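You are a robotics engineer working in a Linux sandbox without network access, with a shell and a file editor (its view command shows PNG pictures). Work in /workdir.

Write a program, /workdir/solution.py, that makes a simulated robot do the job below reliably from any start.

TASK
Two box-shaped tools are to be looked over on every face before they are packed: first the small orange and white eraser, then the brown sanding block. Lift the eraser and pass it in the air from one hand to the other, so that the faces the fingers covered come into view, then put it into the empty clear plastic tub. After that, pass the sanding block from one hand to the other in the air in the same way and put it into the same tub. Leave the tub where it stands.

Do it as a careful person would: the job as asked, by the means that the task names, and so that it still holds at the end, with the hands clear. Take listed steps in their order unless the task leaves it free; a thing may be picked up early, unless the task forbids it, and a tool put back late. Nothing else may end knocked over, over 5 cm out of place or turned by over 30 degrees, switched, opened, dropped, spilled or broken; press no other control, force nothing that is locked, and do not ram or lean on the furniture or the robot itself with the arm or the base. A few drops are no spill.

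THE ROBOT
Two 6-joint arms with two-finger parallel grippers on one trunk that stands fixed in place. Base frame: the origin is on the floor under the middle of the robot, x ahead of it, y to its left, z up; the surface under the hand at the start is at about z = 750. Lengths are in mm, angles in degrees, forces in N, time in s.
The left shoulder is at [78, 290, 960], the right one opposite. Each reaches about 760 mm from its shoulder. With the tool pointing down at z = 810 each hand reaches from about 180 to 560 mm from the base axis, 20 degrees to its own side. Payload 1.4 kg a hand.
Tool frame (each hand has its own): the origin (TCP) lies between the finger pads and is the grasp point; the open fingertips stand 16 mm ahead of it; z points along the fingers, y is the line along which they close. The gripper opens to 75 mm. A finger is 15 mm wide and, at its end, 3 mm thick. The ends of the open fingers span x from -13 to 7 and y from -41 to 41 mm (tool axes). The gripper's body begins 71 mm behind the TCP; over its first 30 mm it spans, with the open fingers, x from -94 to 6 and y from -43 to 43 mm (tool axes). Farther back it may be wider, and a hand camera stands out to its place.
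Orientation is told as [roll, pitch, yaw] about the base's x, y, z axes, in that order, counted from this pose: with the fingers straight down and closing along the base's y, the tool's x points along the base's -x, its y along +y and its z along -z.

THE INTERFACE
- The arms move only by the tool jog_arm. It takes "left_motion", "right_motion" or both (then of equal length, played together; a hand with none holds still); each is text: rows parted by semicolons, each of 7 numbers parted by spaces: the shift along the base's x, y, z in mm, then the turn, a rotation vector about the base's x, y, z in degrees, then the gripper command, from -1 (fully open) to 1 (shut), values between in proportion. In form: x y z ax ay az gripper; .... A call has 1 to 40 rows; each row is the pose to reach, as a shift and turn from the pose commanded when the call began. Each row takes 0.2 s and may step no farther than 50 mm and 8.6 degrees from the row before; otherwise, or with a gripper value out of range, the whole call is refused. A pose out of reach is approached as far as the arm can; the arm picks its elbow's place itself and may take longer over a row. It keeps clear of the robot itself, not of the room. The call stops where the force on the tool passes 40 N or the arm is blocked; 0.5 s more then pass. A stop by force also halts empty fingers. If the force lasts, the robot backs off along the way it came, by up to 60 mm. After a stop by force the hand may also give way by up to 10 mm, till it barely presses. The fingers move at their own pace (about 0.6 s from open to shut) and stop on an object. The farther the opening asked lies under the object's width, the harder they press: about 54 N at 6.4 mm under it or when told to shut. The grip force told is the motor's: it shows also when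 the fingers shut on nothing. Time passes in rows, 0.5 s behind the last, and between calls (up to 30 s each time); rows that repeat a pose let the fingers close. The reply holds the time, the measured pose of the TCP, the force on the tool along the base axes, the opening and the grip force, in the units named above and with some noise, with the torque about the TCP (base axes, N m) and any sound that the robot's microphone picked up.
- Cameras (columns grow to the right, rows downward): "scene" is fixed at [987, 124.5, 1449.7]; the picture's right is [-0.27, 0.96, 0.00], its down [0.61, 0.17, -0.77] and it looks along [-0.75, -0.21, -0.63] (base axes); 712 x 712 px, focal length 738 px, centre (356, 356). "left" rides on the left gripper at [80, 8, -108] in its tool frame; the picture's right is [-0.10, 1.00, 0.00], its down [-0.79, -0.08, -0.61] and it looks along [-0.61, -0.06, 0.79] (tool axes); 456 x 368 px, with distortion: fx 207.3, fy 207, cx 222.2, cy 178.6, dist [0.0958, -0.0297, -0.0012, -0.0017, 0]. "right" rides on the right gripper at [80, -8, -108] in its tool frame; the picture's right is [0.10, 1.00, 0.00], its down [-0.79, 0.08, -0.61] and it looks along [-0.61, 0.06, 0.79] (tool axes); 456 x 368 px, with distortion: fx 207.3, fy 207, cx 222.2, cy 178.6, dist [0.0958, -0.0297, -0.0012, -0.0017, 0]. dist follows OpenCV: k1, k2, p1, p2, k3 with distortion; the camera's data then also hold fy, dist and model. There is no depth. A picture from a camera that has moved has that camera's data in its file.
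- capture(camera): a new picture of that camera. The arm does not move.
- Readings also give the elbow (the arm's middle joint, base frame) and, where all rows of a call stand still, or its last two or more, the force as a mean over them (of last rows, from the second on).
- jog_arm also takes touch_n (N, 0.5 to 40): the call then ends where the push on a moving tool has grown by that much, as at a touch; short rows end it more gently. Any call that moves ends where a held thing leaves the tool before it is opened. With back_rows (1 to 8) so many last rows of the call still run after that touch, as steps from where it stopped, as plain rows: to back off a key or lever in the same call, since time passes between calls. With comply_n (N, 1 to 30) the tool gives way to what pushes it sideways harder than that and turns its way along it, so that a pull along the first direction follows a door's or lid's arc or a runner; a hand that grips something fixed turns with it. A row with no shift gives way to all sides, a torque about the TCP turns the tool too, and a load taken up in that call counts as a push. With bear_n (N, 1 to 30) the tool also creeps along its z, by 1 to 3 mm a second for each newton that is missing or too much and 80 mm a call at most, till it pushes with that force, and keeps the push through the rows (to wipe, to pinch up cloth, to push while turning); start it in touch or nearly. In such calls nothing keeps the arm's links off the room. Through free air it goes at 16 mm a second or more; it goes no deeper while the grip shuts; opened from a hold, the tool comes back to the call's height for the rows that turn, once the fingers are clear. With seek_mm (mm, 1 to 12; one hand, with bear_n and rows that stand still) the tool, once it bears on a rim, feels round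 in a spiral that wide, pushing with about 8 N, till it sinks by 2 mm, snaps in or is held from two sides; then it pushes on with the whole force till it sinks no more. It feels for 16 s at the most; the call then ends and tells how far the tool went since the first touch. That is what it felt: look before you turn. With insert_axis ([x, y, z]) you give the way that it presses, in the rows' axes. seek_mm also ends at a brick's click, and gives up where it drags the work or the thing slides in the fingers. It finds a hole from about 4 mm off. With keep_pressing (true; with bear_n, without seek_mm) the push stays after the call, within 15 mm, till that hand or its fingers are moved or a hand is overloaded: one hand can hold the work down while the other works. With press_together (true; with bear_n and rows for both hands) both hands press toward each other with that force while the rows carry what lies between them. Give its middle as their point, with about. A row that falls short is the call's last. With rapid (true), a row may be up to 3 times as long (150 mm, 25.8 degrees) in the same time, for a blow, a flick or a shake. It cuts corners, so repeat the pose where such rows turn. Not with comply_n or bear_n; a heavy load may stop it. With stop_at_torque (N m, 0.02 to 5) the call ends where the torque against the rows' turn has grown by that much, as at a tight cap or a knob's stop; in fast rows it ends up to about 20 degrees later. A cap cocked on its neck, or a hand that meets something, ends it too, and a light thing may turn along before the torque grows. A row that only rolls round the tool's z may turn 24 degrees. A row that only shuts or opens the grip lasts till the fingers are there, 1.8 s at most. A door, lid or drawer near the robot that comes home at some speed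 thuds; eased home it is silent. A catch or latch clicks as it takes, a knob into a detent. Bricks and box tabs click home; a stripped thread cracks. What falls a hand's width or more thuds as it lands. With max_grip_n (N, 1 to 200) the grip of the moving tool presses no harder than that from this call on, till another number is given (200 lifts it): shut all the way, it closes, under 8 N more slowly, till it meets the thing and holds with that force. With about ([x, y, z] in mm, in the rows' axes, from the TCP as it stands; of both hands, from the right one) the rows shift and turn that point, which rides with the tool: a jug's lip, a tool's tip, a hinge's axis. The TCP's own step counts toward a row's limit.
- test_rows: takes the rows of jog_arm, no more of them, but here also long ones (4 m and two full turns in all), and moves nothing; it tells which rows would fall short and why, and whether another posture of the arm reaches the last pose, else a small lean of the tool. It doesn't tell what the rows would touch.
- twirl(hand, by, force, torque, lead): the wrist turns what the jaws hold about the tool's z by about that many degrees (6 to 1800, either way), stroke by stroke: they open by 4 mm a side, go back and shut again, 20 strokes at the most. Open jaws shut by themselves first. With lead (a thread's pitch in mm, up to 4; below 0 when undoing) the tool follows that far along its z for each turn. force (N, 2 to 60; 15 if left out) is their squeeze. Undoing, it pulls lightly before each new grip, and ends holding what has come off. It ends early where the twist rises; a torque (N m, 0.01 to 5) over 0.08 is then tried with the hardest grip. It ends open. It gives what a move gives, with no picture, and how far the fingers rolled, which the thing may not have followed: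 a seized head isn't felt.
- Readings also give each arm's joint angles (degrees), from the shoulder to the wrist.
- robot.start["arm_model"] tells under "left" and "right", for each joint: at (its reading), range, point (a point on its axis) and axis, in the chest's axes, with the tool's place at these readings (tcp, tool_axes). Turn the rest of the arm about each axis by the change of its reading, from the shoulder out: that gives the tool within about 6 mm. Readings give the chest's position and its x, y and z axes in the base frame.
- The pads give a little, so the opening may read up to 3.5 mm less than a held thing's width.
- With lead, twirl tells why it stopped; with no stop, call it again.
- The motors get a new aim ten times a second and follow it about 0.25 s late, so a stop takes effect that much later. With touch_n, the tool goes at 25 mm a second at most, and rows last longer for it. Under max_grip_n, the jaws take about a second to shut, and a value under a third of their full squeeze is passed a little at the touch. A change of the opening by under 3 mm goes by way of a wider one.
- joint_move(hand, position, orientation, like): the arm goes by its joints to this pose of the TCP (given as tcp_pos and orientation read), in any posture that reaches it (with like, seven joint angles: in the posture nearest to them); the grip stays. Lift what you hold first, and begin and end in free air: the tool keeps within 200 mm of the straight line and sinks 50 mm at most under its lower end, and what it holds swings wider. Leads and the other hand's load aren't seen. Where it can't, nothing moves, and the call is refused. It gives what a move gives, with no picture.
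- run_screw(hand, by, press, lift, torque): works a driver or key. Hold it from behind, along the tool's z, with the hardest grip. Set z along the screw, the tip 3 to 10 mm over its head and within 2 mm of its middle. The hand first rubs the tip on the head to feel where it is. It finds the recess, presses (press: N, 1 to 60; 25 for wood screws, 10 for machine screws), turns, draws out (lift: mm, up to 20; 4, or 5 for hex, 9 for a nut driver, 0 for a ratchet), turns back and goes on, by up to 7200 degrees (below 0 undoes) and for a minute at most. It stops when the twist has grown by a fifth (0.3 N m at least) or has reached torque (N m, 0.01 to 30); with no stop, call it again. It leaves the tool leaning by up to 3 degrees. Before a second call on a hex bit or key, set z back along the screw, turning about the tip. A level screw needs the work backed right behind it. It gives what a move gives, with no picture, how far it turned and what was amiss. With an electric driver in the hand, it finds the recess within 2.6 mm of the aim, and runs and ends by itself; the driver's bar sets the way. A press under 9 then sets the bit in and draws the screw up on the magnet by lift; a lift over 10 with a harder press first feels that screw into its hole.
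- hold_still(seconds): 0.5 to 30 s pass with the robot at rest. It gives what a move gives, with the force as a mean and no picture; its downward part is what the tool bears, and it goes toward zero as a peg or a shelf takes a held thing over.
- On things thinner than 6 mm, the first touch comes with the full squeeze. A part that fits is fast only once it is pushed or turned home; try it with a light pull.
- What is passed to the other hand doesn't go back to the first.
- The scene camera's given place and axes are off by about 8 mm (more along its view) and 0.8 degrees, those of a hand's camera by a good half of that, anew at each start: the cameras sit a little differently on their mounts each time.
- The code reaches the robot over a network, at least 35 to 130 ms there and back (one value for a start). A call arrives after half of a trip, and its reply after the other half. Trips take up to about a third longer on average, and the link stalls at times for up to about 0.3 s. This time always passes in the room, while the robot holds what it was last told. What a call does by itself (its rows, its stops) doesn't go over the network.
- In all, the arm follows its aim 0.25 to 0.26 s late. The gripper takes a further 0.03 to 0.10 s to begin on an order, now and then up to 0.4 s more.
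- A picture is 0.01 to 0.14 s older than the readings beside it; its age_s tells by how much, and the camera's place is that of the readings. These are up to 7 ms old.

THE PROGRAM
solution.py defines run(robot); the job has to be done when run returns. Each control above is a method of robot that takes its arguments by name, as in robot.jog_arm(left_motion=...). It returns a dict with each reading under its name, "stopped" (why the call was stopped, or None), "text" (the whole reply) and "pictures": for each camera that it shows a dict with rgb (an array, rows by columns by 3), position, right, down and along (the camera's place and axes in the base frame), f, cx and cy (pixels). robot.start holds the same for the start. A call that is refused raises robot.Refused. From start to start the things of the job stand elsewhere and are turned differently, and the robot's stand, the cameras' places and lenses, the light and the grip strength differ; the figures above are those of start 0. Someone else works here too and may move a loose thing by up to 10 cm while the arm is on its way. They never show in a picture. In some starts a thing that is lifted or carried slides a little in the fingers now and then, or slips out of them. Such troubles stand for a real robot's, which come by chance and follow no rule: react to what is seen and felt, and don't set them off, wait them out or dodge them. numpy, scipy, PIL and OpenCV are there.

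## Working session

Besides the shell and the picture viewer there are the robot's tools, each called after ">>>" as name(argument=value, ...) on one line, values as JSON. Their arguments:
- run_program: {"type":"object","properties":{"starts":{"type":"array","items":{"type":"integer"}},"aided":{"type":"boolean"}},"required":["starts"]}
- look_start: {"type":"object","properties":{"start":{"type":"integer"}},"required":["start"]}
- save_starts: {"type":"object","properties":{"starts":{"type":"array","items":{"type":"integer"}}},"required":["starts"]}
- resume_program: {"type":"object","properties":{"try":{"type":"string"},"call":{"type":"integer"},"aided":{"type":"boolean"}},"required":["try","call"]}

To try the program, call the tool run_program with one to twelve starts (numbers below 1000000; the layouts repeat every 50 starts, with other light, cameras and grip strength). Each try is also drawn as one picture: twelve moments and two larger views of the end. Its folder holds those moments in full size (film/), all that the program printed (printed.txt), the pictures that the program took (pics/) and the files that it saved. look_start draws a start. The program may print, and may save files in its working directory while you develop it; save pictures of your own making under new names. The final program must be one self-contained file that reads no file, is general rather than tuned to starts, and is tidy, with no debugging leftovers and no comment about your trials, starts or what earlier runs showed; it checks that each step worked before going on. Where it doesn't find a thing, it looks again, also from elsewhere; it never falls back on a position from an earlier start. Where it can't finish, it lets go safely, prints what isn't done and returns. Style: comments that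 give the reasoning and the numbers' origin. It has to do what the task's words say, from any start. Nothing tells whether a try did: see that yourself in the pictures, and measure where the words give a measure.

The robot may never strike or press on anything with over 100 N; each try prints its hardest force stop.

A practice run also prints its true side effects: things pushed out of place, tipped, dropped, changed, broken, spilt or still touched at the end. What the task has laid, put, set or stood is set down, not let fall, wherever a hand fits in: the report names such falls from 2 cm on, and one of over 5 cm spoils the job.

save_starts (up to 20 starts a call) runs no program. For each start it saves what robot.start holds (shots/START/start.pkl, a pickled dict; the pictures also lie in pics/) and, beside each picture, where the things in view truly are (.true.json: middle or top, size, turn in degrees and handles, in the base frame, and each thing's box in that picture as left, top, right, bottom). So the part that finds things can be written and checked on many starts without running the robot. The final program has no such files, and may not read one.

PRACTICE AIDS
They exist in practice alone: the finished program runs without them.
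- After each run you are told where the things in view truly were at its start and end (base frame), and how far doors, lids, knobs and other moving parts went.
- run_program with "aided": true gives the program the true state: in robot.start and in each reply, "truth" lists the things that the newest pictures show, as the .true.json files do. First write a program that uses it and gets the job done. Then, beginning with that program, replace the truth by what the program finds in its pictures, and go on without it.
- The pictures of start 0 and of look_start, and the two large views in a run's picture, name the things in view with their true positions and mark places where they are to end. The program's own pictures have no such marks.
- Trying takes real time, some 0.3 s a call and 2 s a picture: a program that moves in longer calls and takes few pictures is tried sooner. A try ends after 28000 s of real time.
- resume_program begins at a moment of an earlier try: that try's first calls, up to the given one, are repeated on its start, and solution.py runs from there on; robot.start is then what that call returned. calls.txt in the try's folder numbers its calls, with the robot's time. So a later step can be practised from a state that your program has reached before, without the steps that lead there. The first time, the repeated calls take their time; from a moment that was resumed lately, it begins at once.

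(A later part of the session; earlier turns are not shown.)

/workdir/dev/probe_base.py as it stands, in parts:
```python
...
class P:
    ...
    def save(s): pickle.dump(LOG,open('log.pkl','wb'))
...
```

>>> run_program(starts=[250,251,257,261,262,267,270,273,276,279,281,285])

```text
start 250: the program ran to its end; ended at 231 s after 107 calls; force stops 0; side effects: none; picture: runs/045_start250/film.png
truly, at the start (base frame, mm): eraser middle [514.0, -190.0, 756.0], turned -60.0 degrees; scrap tub middle [394.0, 1.0, 785.0], turned -64.0 degrees; sanding block middle [443.0, 223.0, 765.0], turned -13.0 degrees; foam offcut middle [678.0, 183.0, 789.0], turned 3.0 degrees; foam offcut middle [679.0, 301.0, 819.0], turned 96.0 degrees
truly, at the end (base frame, mm): eraser middle [351.0, 22.0, 765.0], turned -63.0 degrees; scrap tub middle [394.0, 1.0, 785.0], turned -64.0 degrees; sanding block middle [414.0, -7.0, 785.0], turned -62.0 degrees; wooden box lid middle [700.0, -476.0, 819.0], turned to -0.0 degrees (shut 0.0, open 100.0); pencil middle [500.0, -790.0, 754.0], turned 96.0 degrees; wooden box middle [700.0, -476.0, 781.0], turned 85.0 degrees
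truly, parts that move: wooden box lid turns from 0 (shut) to 100 (open) degrees: -0 at the start, -0 to -0 on the way, -0 at the end
The eraser has shifted in the left hand.
The sanding block has shifted in the right hand.
Done: the eraser was passed from hand to hand and is in the tub.
Done: the sanding block was passed from hand to hand and is in the tub.

start 251: the program ran to its end; ended at 209 s after 103 calls; force stops 0; side effects: none; picture: runs/045_start251/film.png
truly, at the start (base frame, mm): eraser middle [403.0, -166.0, 756.0], turned 142.0 degrees; scrap tub middle [426.0, 9.0, 785.0], turned 178.0 degrees; sanding block middle [411.0, 276.0, 765.0], turned -1.0 degrees; foam offcut middle [679.0, 251.0, 819.0], turned 96.0 degrees; foam offcut middle [678.0, 133.0, 789.0], turned 3.0 degrees
truly, at the end (base frame, mm): eraser middle [431.0, -17.0, 765.0], turned -2.0 degrees; scrap tub middle [426.0, 9.0, 785.0], turned 178.0 degrees; sanding block middle [431.0, 23.0, 785.0], turned 179.0 degrees; wooden box lid middle [700.0, -526.0, 819.0], turned to -0.0 degrees (shut 0.0, open 100.0)
truly, parts that move: wooden box lid turns from 0 (shut) to 100 (open) degrees: -0 at the start, -0 to -0 on the way, -0 at the end
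Done: the eraser was passed from hand to hand and is in the tub.
Done: the sanding block was passed from hand to hand and is in the tub.

start 257: the program ran to its end; ended at 224 s after 112 calls; force stops 0; side effects: none; picture: runs/045_start257/film.png
truly, at the start (base frame, mm): eraser middle [477.0, -78.0, 756.0], turned 2.0 degrees; scrap tub middle [490.0, 84.0, 785.0], turned 64.0 degrees; sanding block middle [408.0, 300.0, 765.0], turned 132.0 degrees
truly, at the end (base frame, mm): eraser middle [497.0, 47.0, 765.0], turned -117.0 degrees; scrap tub middle [490.0, 84.0, 785.0], turned 64.0 degrees; sanding block middle [473.0, 84.0, 785.0], turned 57.0 degrees
truly, parts that move: wooden box lid turns from 0 (shut) to 100 (open) degrees: -0 at the start, -0 to -0 on the way, -0 at the end
Done: the eraser was passed from hand to hand and is in the tub.
Done: the sanding block was passed from hand to hand and is in the tub.

start 261: the program ran to its end; ended at 242 s after 115 calls; force stops 0; side effects: none; picture: runs/045_start261/film.png
truly, at the start (base frame, mm): eraser middle [564.0, -348.0, 756.0], turned 91.0 degrees; scrap tub middle [502.0, -32.0, 785.0], turned -54.0 degrees; sanding block middle [579.0, 228.0, 765.0], turned 52.0 degrees
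truly, at the end (base frame, mm): eraser middle [469.0, -33.0, 765.0], turned 124.0 degrees; scrap tub middle [502.0, -32.0, 785.0], turned -54.0 degrees; sanding block middle [522.0, -28.0, 785.0], turned -51.0 degrees; pot of red poster paint middle [450.0, 710.0, 771.0], turned 90.0 degrees; pot of green poster paint middle [450.0, 800.0, 771.0], turned 90.0 degrees
truly, parts that move: wooden box lid turns from 0 (shut) to 100 (open) degrees: -0 at the start, -0 to -0 on the way, -0 at the end
Done: the eraser was passed from hand to hand and is in the tub.
Done: the sanding block was passed from hand to hand and is in the tub.

start 262: the program ran to its end; ended at 291 s after 147 calls; force stops 0; side effects: none; picture: runs/045_start262/film.png
truly, at the start (base frame, mm): eraser middle [430.0, -215.0, 756.0], turned -64.0 degrees; scrap tub middle [540.0, 29.0, 785.0], turned 173.0 degrees; sanding block middle [454.0, 273.0, 765.0], turned 92.0 degrees
truly, at the end (base frame, mm): eraser middle [505.0, 60.0, 765.0], turned -178.0 degrees; scrap tub middle [540.0, 29.0, 785.0], turned 173.0 degrees; sanding block middle [526.0, 24.0, 785.0], turned -178.0 degrees; pot of red poster paint middle [400.0, 710.0, 771.0], turned 90.0 degrees; pot of green poster paint middle [400.0, 800.0, 771.0], turned 90.0 degrees; unpainted foam flower head middle [570.0, 711.0, 759.0], turned 104.0 degrees; flat paint brush middle [475.0, 790.0, 755.0], turned 92.0 degrees
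truly, parts that move: wooden box lid turns from 0 (shut) to 100 (open) degrees: -0 at the start, -0 to -0 on the way, -0 at the end
The right hand cannot reach where it should go.
Done: the eraser was passed from hand to hand and is in the tub.
Done: the sanding block was passed from hand to hand and is in the tub.

start 267: the program ran to its end; ended at 263 s after 137 calls; force stops 0; side effects: none; picture: runs/045_start267/film.png
truly, at the start (base frame, mm): eraser middle [405.0, -273.0, 756.0], turned 158.0 degrees; scrap tub middle [482.0, 134.0, 785.0], turned 1.0 degrees; sanding block middle [465.0, 294.0, 765.0], turned -125.0 degrees; foam offcut middle [679.0, 301.0, 819.0], turned 96.0 degrees; foam offcut middle [678.0, 183.0, 789.0], turned 3.0 degrees; foam offcut middle [704.0, 279.0, 810.0], turned 144.0 degrees; foam offcut middle [722.0, 179.0, 823.0], turned 94.0 degrees
truly, at the end (base frame, mm): eraser middle [492.0, 104.0, 765.0], turned 1.0 degrees; scrap tub middle [482.0, 134.0, 785.0], turned 1.0 degrees; sanding block middle [476.0, 140.0, 785.0], turned 5.0 degrees; wooden box lid middle [700.0, -476.0, 819.0], turned to -0.0 degrees (shut 0.0, open 100.0); foam offcut middle [679.0, 301.0, 819.0], turned 96.0 degrees
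truly, parts that move: wooden box lid turns from 0 (shut) to 100 (open) degrees: -0 at the start, -0 to -0 on the way, -0 at the end
Done: the eraser was passed from hand to hand and is in the tub.
Done: the sanding block was passed from hand to hand and is in the tub.

start 270: the program ran to its end; ended at 236 s after 122 calls; force stops 0; side effects: none; picture: runs/045_start270/film.png
truly, at the start (base frame, mm): eraser middle [424.0, -310.0, 756.0], turned 165.0 degrees; scrap tub middle [514.0, -98.0, 785.0], turned 36.0 degrees; sanding block middle [482.0, 195.0, 765.0], turned 29.0 degrees
truly, at the end (base frame, mm): eraser middle [500.0, -146.0, 765.0], turned 40.0 degrees; scrap tub middle [514.0, -98.0, 785.0], turned 36.0 degrees; sanding block middle [516.0, -85.0, 785.0], turned -157.0 degrees
truly, parts that move: wooden box lid turns from 0 (shut) to 100 (open) degrees: -0 at the start, -0 to -0 on the way, -0 at the end
The eraser has shifted in the left hand.
Done: the eraser was passed from hand to hand and is in the tub.
Done: the sanding block was passed from hand to hand and is in the tub.

start 273: the program ran to its end; ended at 250 s after 132 calls; force stops 0; side effects: none; picture: runs/045_start273/film.png
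truly, at the start (base frame, mm): eraser middle [531.0, -234.0, 756.0], turned -43.0 degrees; scrap tub middle [479.0, -68.0, 785.0], turned -130.0 degrees; sanding block middle [374.0, 207.0, 765.0], turned 48.0 degrees
truly, at the end (base frame, mm): eraser middle [481.0, -111.0, 765.0], turned -127.0 degrees; scrap tub middle [479.0, -68.0, 785.0], turned -130.0 degrees; sanding block middle [476.0, -61.0, 785.0], turned -142.0 degrees; pot of red poster paint middle [350.0, 660.0, 771.0], turned 90.0 degrees; pot of green poster paint middle [350.0, 750.0, 771.0], turned 90.0 degrees; unpainted foam flower head middle [519.0, 661.0, 759.0], turned 104.0 degrees; flat paint brush middle [425.0, 740.0, 755.0], turned 92.0 degrees; foam sheet offcut middle [674.0, 432.0, 766.0], turned 102.0 degrees; wooden box lid middle [700.0, -576.0, 819.0], turned to -0.0 degrees (shut 0.0, open 100.0)
truly, parts that move: wooden box lid turns from 0 (shut) to 100 (open) degrees: -0 at the start, -0 to -0 on the way, -0 at the end
Done: the eraser was passed from hand to hand and is in the tub.
Done: the sanding block was passed from hand to hand and is in the tub.

start 276: the program ran to its end; ended at 234 s after 109 calls; force stops 0; side effects: none; picture: runs/045_start276/film.png
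truly, at the start (base frame, mm): eraser middle [503.0, -145.0, 756.0], turned 149.0 degrees; scrap tub middle [484.0, 2.0, 785.0], turned -81.0 degrees; sanding block middle [491.0, 241.0, 765.0], turned 161.0 degrees
truly, at the end (base frame, mm): eraser middle [516.0, -23.0, 765.0], turned -91.0 degrees; scrap tub middle [484.0, 2.0, 785.0], turned -81.0 degrees; sanding block middle [479.0, 9.0, 785.0], turned 85.0 degrees; pot of red poster paint middle [400.0, 760.0, 771.0], turned 90.0 degrees
truly, parts that move: wooden box lid turns from 0 (shut) to 100 (open) degrees: -0 at the start, -0 to -0 on the way, -0 at the end
Done: the eraser was passed from hand to hand and is in the tub.
Done: the sanding block was passed from hand to hand and is in the tub.

start 279: the program ran to its end; ended at 259 s after 123 calls; force stops 0; side effects: none; picture: runs/045_start279/film.png
truly, at the start (base frame, mm): eraser middle [553.0, -321.0, 756.0], turned -37.0 degrees; scrap tub middle [477.0, -7.0, 785.0], turned -30.0 degrees; sanding block middle [523.0, 223.0, 765.0], turned -97.0 degrees
truly, at the end (base frame, mm): eraser middle [444.0, -21.0, 765.0], turned 149.0 degrees; scrap tub middle [477.0, -7.0, 785.0], turned -30.0 degrees; sanding block middle [483.0, -5.0, 785.0], turned 147.0 degrees
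truly, parts that move: wooden box lid turns from 0 (shut) to 100 (open) degrees: -0 at the start, -0 to -0 on the way, -0 at the end
The eraser is not where the left hand last saw it.
Done: the eraser was passed from hand to hand and is in the tub.
Done: the sanding block was passed from hand to hand and is in the tub.

start 281: the program ran to its end; ended at 221 s after 115 calls; force stops 0; side effects: none; picture: runs/045_start281/film.png
truly, at the start (base frame, mm): eraser middle [460.0, -286.0, 756.0], turned 75.0 degrees; scrap tub middle [387.0, -54.0, 785.0], turned 146.0 degrees; sanding block middle [480.0, 348.0, 765.0], turned 170.0 degrees; foam offcut middle [678.0, 133.0, 789.0], turned 2.0 degrees; foam offcut middle [679.0, 251.0, 819.0], turned 96.0 degrees
truly, at the end (base frame, mm): eraser middle [351.0, -67.0, 765.0], turned 146.0 degrees; scrap tub middle [387.0, -54.0, 785.0], turned 146.0 degrees; sanding block middle [390.0, -47.0, 785.0], turned 142.0 degrees; pot of red poster paint middle [350.0, 710.0, 771.0], turned 90.0 degrees; wooden box lid middle [700.0, -526.0, 819.0], turned to -0.0 degrees (shut 0.0, open 100.0); foam sheet offcut middle [674.0, 481.0, 766.0], turned 102.0 degrees
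truly, parts that move: wooden box lid turns from 0 (shut) to 100 (open) degrees: -0 at the start, -0 to -0 on the way, -0 at the end
Done: the eraser was passed from hand to hand and is in the tub.
Done: the sanding block was passed from hand to hand and is in the tub.

start 285: the program ran to its end; ended at 229 s after 120 calls; force stops 0; side effects: none; picture: runs/045_start285/film.png
truly, at the start (base frame, mm): eraser middle [510.0, -288.0, 756.0], turned 115.0 degrees; scrap tub middle [458.0, -66.0, 785.0], turned 5.0 degrees; sanding block middle [424.0, 110.0, 765.0], turned 26.0 degrees
truly, at the end (base frame, mm): eraser middle [443.0, -95.0, 765.0], turned 8.0 degrees; scrap tub middle [458.0, -66.0, 785.0], turned 5.0 degrees; sanding block middle [464.0, -53.0, 785.0], turned -178.0 degrees; pot of red poster paint middle [400.0, 660.0, 771.0], turned 90.0 degrees; pot of green poster paint middle [400.0, 750.0, 771.0], turned 90.0 degrees; flat paint brush middle [475.0, 740.0, 755.0], turned 92.0 degrees; unpainted foam flower head middle [570.0, 661.0, 759.0], turned 104.0 degrees
truly, parts that move: wooden box lid turns from 0 (shut) to 100 (open) degrees: -0 at the start, -0 to -0 on the way, -0 at the end
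Done: the eraser was passed from hand to hand and is in the tub.
Done: the sanding block was passed from hand to hand and is in the tub.
```

```bash
cd /workdir && cmp solution.py runs/045_start279/solution.py && echo same && ls runs/045_start279/pics | grep png | tr '\n' ' '; echo; python3 -c "
from PIL import Image
print(Image.open('/workdir/runs/045_start279/film.png').size)"
```

```text
same
000_left.png 000_right.png 000_scene.png 004_scene.png 008_right.png 012_right.png 014_right.png 016_right.png 019_right.png 021_right.png 024_right.png 027_right.png 031_left.png 033_left.png 037_left.png 041_left.png 044_left.png 051_scene.png 052_right.png 055_right.png 057_left.png 060_left.png 063_left.png 066_left.png 071_left.png 077_left.png 080_left.png 083_left.png 086_left.png 090_left.png 093_scene.png 097_left.png 099_left.png 103_left.png 105_left.png 107_left.png 110_left.png 113_right.png 115_right.png 118_right.png 121_right.png 124_right.png 129_right.png 131_right.png 133_right.png 137_right.png 139_right.png 142_right.png 146_right.png 
(1280, 1000)
```

View /workdir/runs/045_start279/film.png

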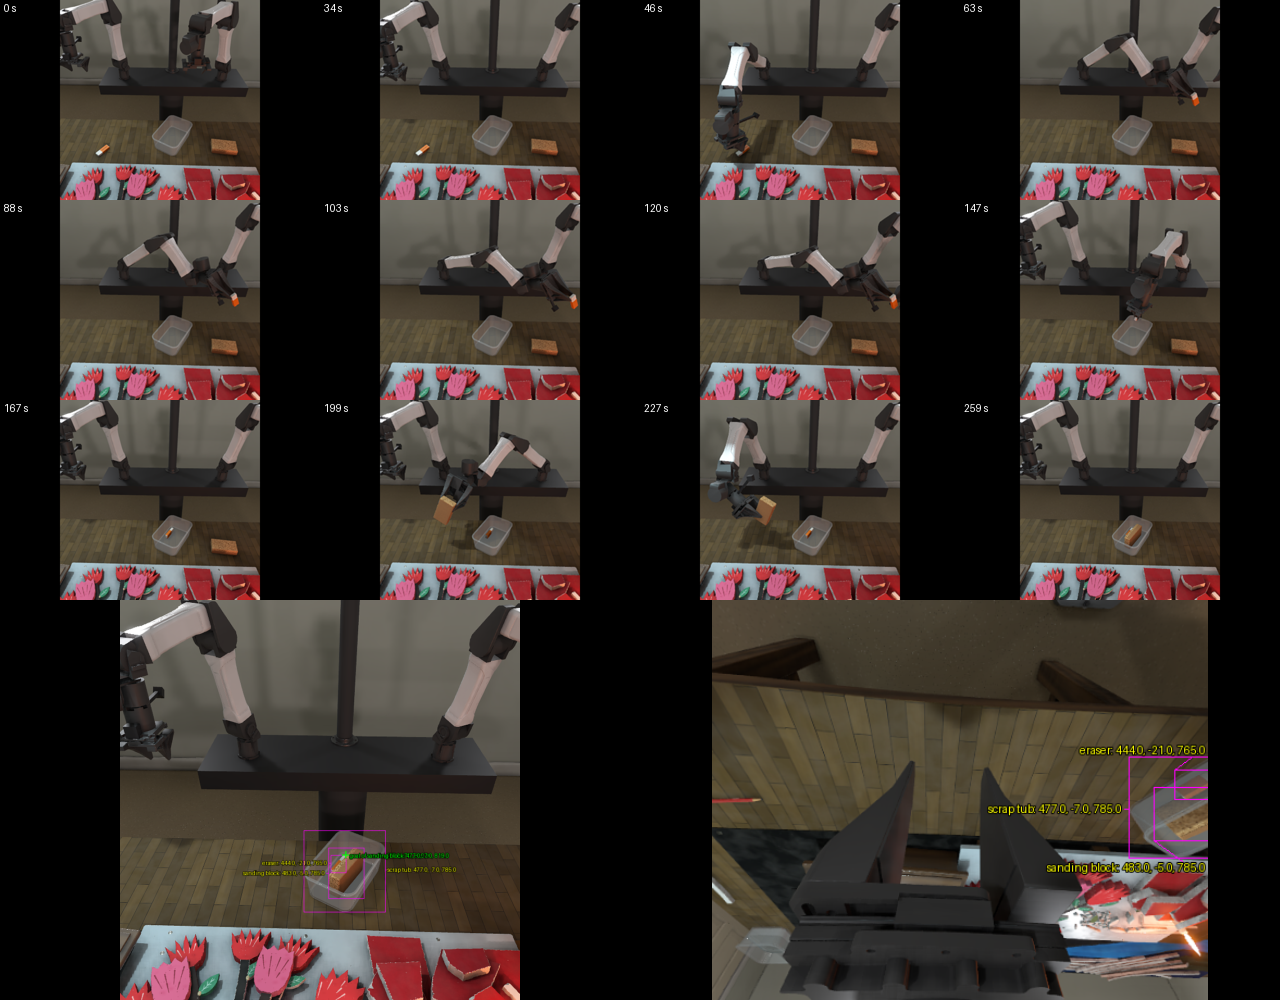

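```bash
cd /workdir && python3 - <<'E'
import cv2,numpy as np
ims=[]
for n in ('031','033','037','041','044','066'):
    im=cv2.imread('runs/045_start279/pics/%s_left.png'%n); im=(255*(im/255.)**0.75).astype(np.uint8)
    im=cv2.resize(im[20:270,70:390],None,fx=1.6,fy=1.6,interpolation=cv2.INTER_CUBIC); cv2.putText(im,n,(5,22),0,0.8,(0,255,255),2); ims.append(im)
cv2.imwrite('dev/a.jpg',np.vstack([np.hstack(ims[:3]),np.hstack(ims[3:])]))
E
```

```text
(no output)
```

View /workdir/dev/a.jpg

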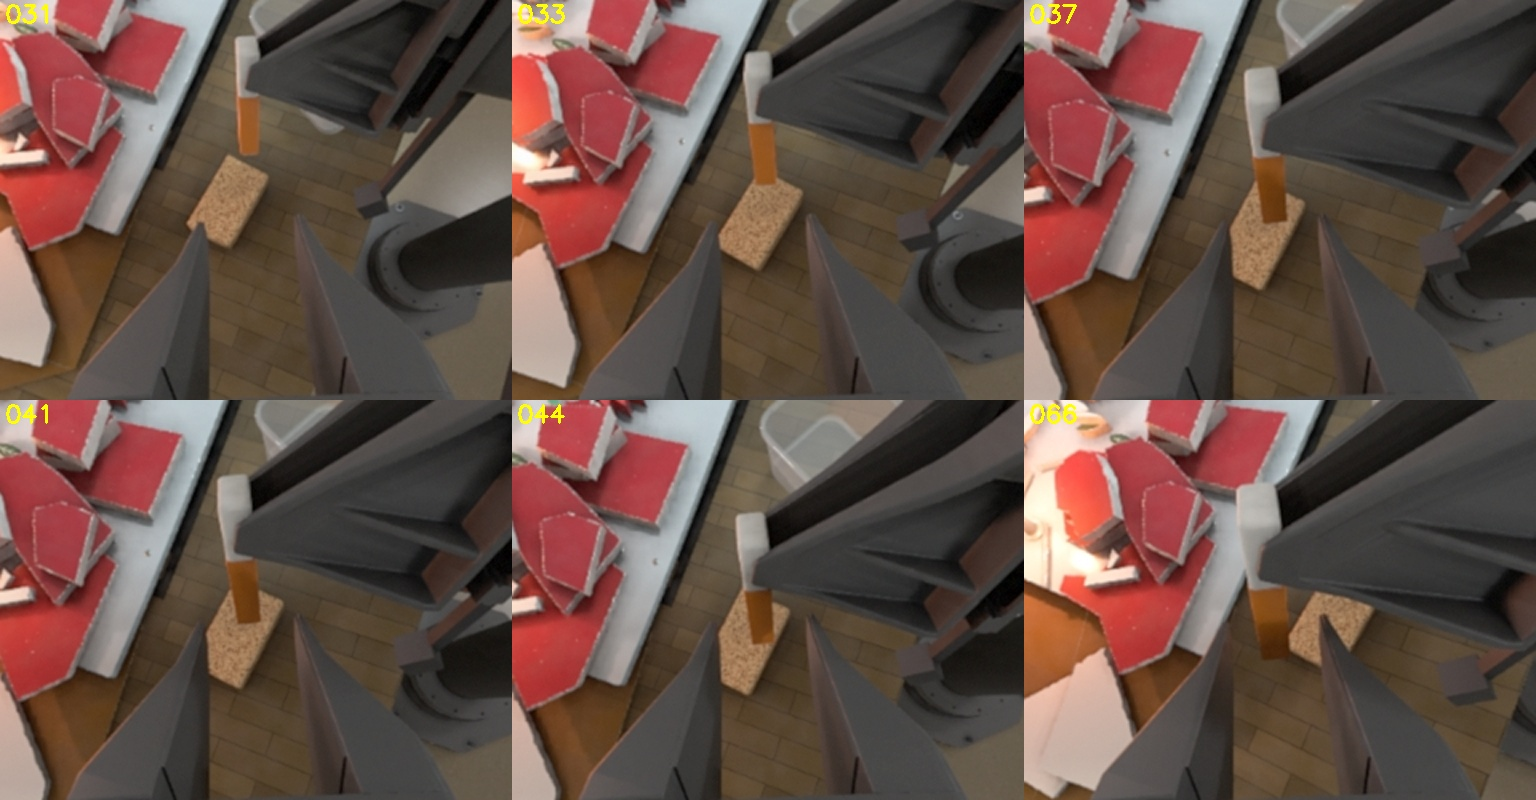

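>>> run_program(starts=[40,41,42,43,44,45,46,47,48,49])

```text
start 40: the program ran to its end; ended at 216 s after 108 calls; force stops 0; side effects: none; picture: runs/046_start40/film.png
truly, at the start (base frame, mm): eraser middle [350.0, -167.0, 756.0], turned 82.0 degrees; scrap tub middle [405.0, 68.0, 785.0], turned -85.0 degrees; sanding block middle [358.0, 296.0, 765.0], turned -177.0 degrees; foam offcut middle [679.0, 301.0, 819.0], turned 96.0 degrees; foam offcut middle [678.0, 183.0, 789.0], turned 3.0 degrees; foam offcut middle [704.0, 279.0, 810.0], turned 144.0 degrees; foam offcut middle [722.0, 179.0, 823.0], turned 94.0 degrees
truly, at the end (base frame, mm): eraser middle [378.0, 26.0, 765.0], turned -95.0 degrees; scrap tub middle [404.0, 67.0, 785.0], turned -86.0 degrees; sanding block middle [415.0, 74.0, 785.0], turned 102.0 degrees; wooden box lid middle [700.0, -476.0, 819.0], turned to -0.0 degrees (shut 0.0, open 100.0); foam offcut middle [679.0, 301.0, 819.0], turned 96.0 degrees; foam offcut middle [692.0, 367.0, 786.0], turned 65.0 degrees; pencil middle [500.0, -790.0, 754.0], turned 96.0 degrees
truly, parts that move: wooden box lid turns from 0 (shut) to 100 (open) degrees: -0 at the start, -0 to -0 on the way, -0 at the end
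Done: the eraser was passed from hand to hand and is in the tub.
Done: the sanding block was passed from hand to hand and is in the tub.

start 41: the program ran to its end; ended at 269 s after 143 calls; force stops 0; side effects: none; picture: runs/046_start41/film.png
truly, at the start (base frame, mm): eraser middle [646.0, -233.0, 756.0], turned 128.0 degrees; scrap tub middle [535.0, -13.0, 785.0], turned 49.0 degrees; sanding block middle [595.0, 282.0, 765.0], turned 45.0 degrees
truly, at the end (base frame, mm): eraser middle [531.0, -63.0, 765.0], turned -127.0 degrees; scrap tub middle [535.0, -13.0, 785.0], turned 49.0 degrees; sanding block middle [521.0, -13.0, 785.0], turned -142.0 degrees
truly, parts that move: wooden box lid turns from 0 (shut) to 100 (open) degrees: -0 at the start, -0 to -0 on the way, -0 at the end
Done: the eraser was passed from hand to hand and is in the tub.
Done: the sanding block was passed from hand to hand and is in the tub.

start 42: the program ran to its end; ended at 261 s after 133 calls; force stops 0; side effects: none; picture: runs/046_start42/film.png
truly, at the start (base frame, mm): eraser middle [406.0, -250.0, 756.0], turned -177.0 degrees; scrap tub middle [502.0, -25.0, 785.0], turned -105.0 degrees; sanding block middle [402.0, 152.0, 765.0], turned 2.0 degrees
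truly, at the end (base frame, mm): eraser middle [522.0, -61.0, 765.0], turned 72.0 degrees; scrap tub middle [502.0, -25.0, 785.0], turned -105.0 degrees; sanding block middle [500.0, -17.0, 785.0], turned -121.0 degrees
truly, parts that move: wooden box lid turns from 0 (shut) to 100 (open) degrees: -0 at the start, -0 to -0 on the way, -0 at the end
The eraser is not where the right hand last saw it.
Done: the eraser was passed from hand to hand and is in the tub.
Done: the sanding block was passed from hand to hand and is in the tub.

start 43: the program ran to its end; ended at 257 s after 132 calls; force stops 0; side effects: none; picture: runs/046_start43/film.png
truly, at the start (base frame, mm): eraser middle [401.0, -177.0, 756.0], turned 47.0 degrees; scrap tub middle [434.0, -11.0, 785.0], turned 96.0 degrees; sanding block middle [432.0, 168.0, 765.0], turned -65.0 degrees
truly, at the end (base frame, mm): eraser middle [456.0, 35.0, 765.0], turned 90.0 degrees; scrap tub middle [434.0, -11.0, 785.0], turned 96.0 degrees; sanding block middle [420.0, -10.0, 785.0], turned -91.0 degrees; wooden box lid middle [700.0, -476.0, 819.0], turned to -0.0 degrees (shut 0.0, open 100.0); wooden box middle [700.0, -476.0, 781.0], turned 85.0 degrees
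truly, parts that move: wooden box lid turns from 0 (shut) to 100 (open) degrees: -0 at the start, -0 to -0 on the way, -0 at the end
The eraser has shifted in the left hand.
Done: the eraser was passed from hand to hand and is in the tub.
Done: the sanding block was passed from hand to hand and is in the tub.

start 44: the program ran to its end; ended at 221 s after 112 calls; force stops 0; side effects: none; picture: runs/046_start44/film.png
truly, at the start (base frame, mm): eraser middle [497.0, -251.0, 756.0], turned 136.0 degrees; scrap tub middle [456.0, -25.0, 785.0], turned -38.0 degrees; sanding block middle [516.0, 326.0, 765.0], turned 143.0 degrees
truly, at the end (base frame, mm): eraser middle [419.0, -33.0, 765.0], turned -41.0 degrees; scrap tub middle [456.0, -25.0, 785.0], turned -38.0 degrees; sanding block middle [463.0, -22.0, 785.0], turned -42.0 degrees; pot of red poster paint middle [400.0, 710.0, 771.0], turned 90.0 degrees; pot of green poster paint middle [400.0, 800.0, 771.0], turned 90.0 degrees
truly, parts that move: wooden box lid turns from 0 (shut) to 100 (open) degrees: -0 at the start, -0 to -0 on the way, -0 at the end
Done: the eraser was passed from hand to hand and is in the tub.
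Done: the sanding block was passed from hand to hand and is in the tub.

start 45: the program ran to its end; ended at 256 s after 134 calls; force stops 0; side effects: none; picture: runs/046_start45/film.png
truly, at the start (base frame, mm): eraser middle [543.0, -191.0, 756.0], turned 10.0 degrees; scrap tub middle [407.0, 120.0, 785.0], turned -170.0 degrees; sanding block middle [368.0, 345.0, 765.0], turned 3.0 degrees; foam offcut middle [679.0, 301.0, 819.0], turned 96.0 degrees; foam offcut middle [678.0, 183.0, 789.0], turned 3.0 degrees; foam offcut middle [704.0, 279.0, 810.0], turned 144.0 degrees
truly, at the end (base frame, mm): scrap tub middle [407.0, 120.0, 785.0], turned -170.0 degrees; sanding block middle [404.0, 109.0, 785.0], turned -160.0 degrees; pot of red poster paint middle [350.0, 760.0, 771.0], turned 90.0 degrees; unpainted foam flower head middle [519.0, 761.0, 759.0], turned 104.0 degrees; foam offcut middle [679.0, 301.0, 819.0], turned 96.0 degrees; foam sheet offcut middle [674.0, 532.0, 766.0], turned 102.0 degrees; pot of green poster paint middle [350.0, 850.0, 771.0], turned 90.0 degrees; foam offcut middle [692.0, 367.0, 786.0], turned 65.0 degrees
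truly, parts that move: wooden box lid turns from 0 (shut) to 100 (open) degrees: -0 at the start, -0 to -0 on the way, -0 at the end
The eraser could not be passed as it was held.
The sanding block has shifted in the left hand.
The sanding block has shifted in the right hand.
Done: the eraser was passed from hand to hand and is in the tub.
Done: the sanding block was passed from hand to hand and is in the tub.

start 46: the program ran to its end; ended at 890 s after 388 calls; force stops 0; side effects: none; picture: runs/046_start46/film.png
truly, at the start (base frame, mm): eraser middle [501.0, -220.0, 756.0], turned 2.0 degrees; scrap tub middle [352.0, -51.0, 785.0], turned 95.0 degrees; sanding block middle [503.0, 185.0, 765.0], turned 95.0 degrees
truly, at the end (base frame, mm): eraser middle [318.0, -37.0, 765.0], turned 95.0 degrees; scrap tub middle [352.0, -51.0, 785.0], turned 95.0 degrees; sanding block middle [446.0, 224.0, 765.0], turned 92.0 degrees; wooden box lid middle [700.0, -526.0, 819.0], turned to -0.0 degrees (shut 0.0, open 100.0)
truly, parts that move: wooden box lid turns from 0 (shut) to 100 (open) degrees: -0 at the start, -0 to -0 on the way, -0 at the end
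The right hand was stopped: stopped in row 7 (right hand): the held thing left the tool; the commanded pose is now the measured one.
The sanding block is not where the left hand last saw it.
The right hand does not see the sanding block.
The right hand does not see the sanding block.
The sanding block was set aside to be taken anew.
The sanding block has shifted in the left hand.
The right hand does not see the sanding block.
The sanding block has shifted in the left hand.
The right hand does not see the sanding block.
The sanding block was set aside to be taken anew.
The right hand does not see the sanding block.
The right hand does not see the sanding block.
The sanding block was set aside to be taken anew.
The right hand does not see the sanding block.
The right hand does not see the sanding block.
The sanding block was set aside to be taken anew.
The sanding block is not where it was seen.
The right hand does not see the sanding block.
The sanding block has shifted in the left hand.
The right hand does not see the sanding block.
The sanding block was set aside to be taken anew.
Done: the eraser was passed from hand to hand and is in the tub.
Not done: the sanding block is neither passed nor packed.

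start 47: the program ran to its end; ended at 255 s after 115 calls; force stops 0; side effects: none; picture: runs/046_start47/film.png
truly, at the start (base frame, mm): eraser middle [463.0, -216.0, 756.0], turned 77.0 degrees; scrap tub middle [466.0, 22.0, 785.0], turned -102.0 degrees; sanding block middle [447.0, 246.0, 765.0], turned 67.0 degrees; foam offcut middle [679.0, 251.0, 819.0], turned 96.0 degrees; foam offcut middle [678.0, 133.0, 789.0], turned 3.0 degrees
truly, at the end (base frame, mm): eraser middle [490.0, 5.0, 765.0], turned 74.0 degrees; scrap tub middle [466.0, 22.0, 785.0], turned -102.0 degrees; sanding block middle [455.0, 16.0, 785.0], turned -116.0 degrees; pot of red poster paint middle [350.0, 710.0, 771.0], turned 90.0 degrees; pot of green poster paint middle [350.0, 800.0, 771.0], turned 90.0 degrees; wooden box lid middle [700.0, -526.0, 819.0], turned to -0.0 degrees (shut 0.0, open 100.0)
truly, parts that move: wooden box lid turns from 0 (shut) to 100 (open) degrees: -0 at the start, -0 to -0 on the way, -0 at the end
The eraser is not where the right hand last saw it.
The sanding block has shifted in the right hand.
Done: the eraser was passed from hand to hand and is in the tub.
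Done: the sanding block was passed from hand to hand and is in the tub.

start 48: the program ran to its end; ended at 229 s after 122 calls; force stops 0; side effects: none; picture: runs/046_start48/film.png
truly, at the start (base frame, mm): eraser middle [440.0, -153.0, 756.0], turned 170.0 degrees; scrap tub middle [476.0, -34.0, 785.0], turned -166.0 degrees; sanding block middle [534.0, 184.0, 765.0], turned 148.0 degrees
truly, at the end (base frame, mm): eraser middle [455.0, -73.0, 765.0], turned 15.0 degrees; scrap tub middle [476.0, -34.0, 785.0], turned -166.0 degrees; sanding block middle [468.0, -28.0, 785.0], turned 3.0 degrees
truly, parts that move: wooden box lid turns from 0 (shut) to 100 (open) degrees: -0 at the start, -0 to -0 on the way, -0 at the end
The eraser has shifted in the left hand.
Done: the eraser was passed from hand to hand and is in the tub.
Done: the sanding block was passed from hand to hand and is in the tub.

start 49: the program ran to its end; ended at 355 s after 168 calls; force stops 0; side effects: none; picture: runs/046_start49/film.png
truly, at the start (base frame, mm): eraser middle [629.0, -225.0, 756.0], turned 33.0 degrees; scrap tub middle [559.0, -3.0, 785.0], turned -76.0 degrees; sanding block middle [491.0, 207.0, 765.0], turned -34.0 degrees
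truly, at the end (base frame, mm): eraser middle [537.0, 8.0, 765.0], turned 90.0 degrees; scrap tub middle [559.0, -3.0, 785.0], turned -76.0 degrees; sanding block middle [568.0, 4.0, 785.0], turned -89.0 degrees; unpainted foam flower head middle [619.0, 661.0, 759.0], turned 104.0 degrees
truly, parts that move: wooden box lid turns from 0 (shut) to 100 (open) degrees: -0 at the start, -0 to -0 on the way, -0 at the end
The eraser is not where the right hand last saw it.
The eraser could not be passed as it was held.
Done: the eraser was passed from hand to hand and is in the tub.
Done: the sanding block was passed from hand to hand and is in the tub.
```

```bash
cd /workdir && cp solution.py dev/solution_046.py && ls runs/046_start46/pics | grep png | sed 's/.png//' | tr '\n' ' ' | cut -c1-1100
```

```text
000_left 000_right 000_scene 004_scene 008_right 012_right 017_right 019_right 024_right 026_right 034_scene 038_right 044_right 049_right 051_right 056_right 061_right 063_right 065_right 068_right 071_left 074_left 077_left 080_left 082_left 087_left 090_left 093_left 096_left 100_left 103_scene 107_left 111_left 116_scene 119_left 121_left 123_left 126_left 130_right 132_right 134_right 137_right 142_left 145_left 147_left 149_left 152_left 155_left 157_left 159_left 163_right 165_right 170_scene 171_left 173_left 175_right 178_right 183_scene 186_right 188_right 190_right 200_left 203_left 205_left 208_left 210_left 212_left 214_left 216_left 217_left 220_right 223_right 227_scene 228_left 230_left 232_left 233_left 235_right 238_right 242_scene 245_right 247_right 249_right 251_right 262_left 266_left 271_left 274_left 277_left 279_left 281_left 284_right 286_right 291_scene 292_left 294_left 296_right 298_right 303_scene 306_right 315_left 319_left 321_left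 323_left 325_left 327_left 329_left 332_right 334_right 339_scene 340_left 342_left 344_right 346_right 351_scene 354_righ
```

View /workdir/runs/046_start46/film.png

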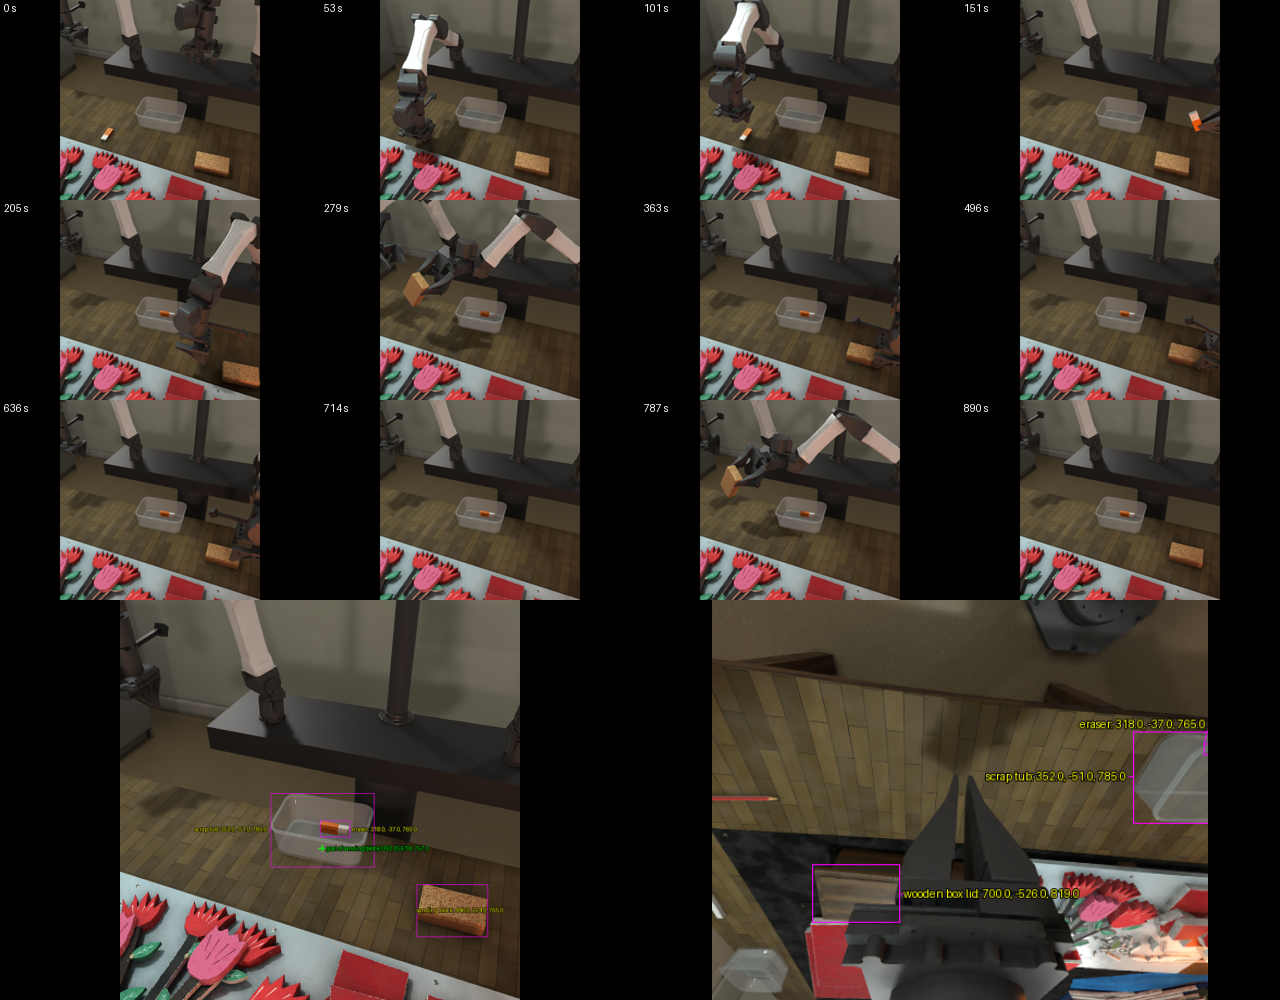

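```bash
cd /workdir; cmp solution.py dev/solution_046.py && echo same; wc -l solution.py src/*; ls runs | tail -15; cat runs/046_start46/printed.txt
```

```text
same
  1805 solution.py
   130 src/a_head.py
   690 src/b_vision.py
    75 src/c_arm.py
   264 src/c_plan.py
   270 src/d_hand.py
   416 src/e_job.py
  3650 total
045_start273
045_start276
045_start279
045_start281
045_start285
046_start40
046_start41
046_start42
046_start43
046_start44
046_start45
046_start46
046_start47
046_start48
046_start49
The right hand was stopped: stopped in row 7 (right hand): the held thing left the tool; the commanded pose is now the measured one.
The sanding block is not where the left hand last saw it.
The right hand does not see the sanding block.
The right hand does not see the sanding block.
The sanding block was set aside to be taken anew.
The sanding block has shifted in the left hand.
The right hand does not see the sanding block.
The sanding block has shifted in the left hand.
The right hand does not see the sanding block.
The sanding block was set aside to be taken anew.
The right hand does not see the sanding block.
The right hand does not see the sanding block.
The sanding block was set aside to be taken anew.
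The right hand does not see the sanding block.
The right hand does not see the sanding block.
The sanding block was set aside to be taken anew.
The sanding block is not where it was seen.
The right hand does not see the sanding block.
The sanding block has shifted in the left hand.
The right hand does not see the sanding block.
The sanding block was set aside to be taken anew.
Done: the eraser was passed from hand to hand and is in the tub.
Not done: the sanding block is neither passed nor packed.
```

```bash
cd /workdir; python3 -c "
from PIL import Image
ns=[163,165,175,178,220,223,235,238,284]
im=Image.new('RGB',(456*3,368*3))
for i,n in enumerate(ns):
    im.paste(Image.open(f'runs/046_start46/pics/{n}_right.png').convert('RGB'),((i%3)*456,(i//3)*368))
im.save('dev/a.jpg',quality=88)
"
```

```text
(no output)
```

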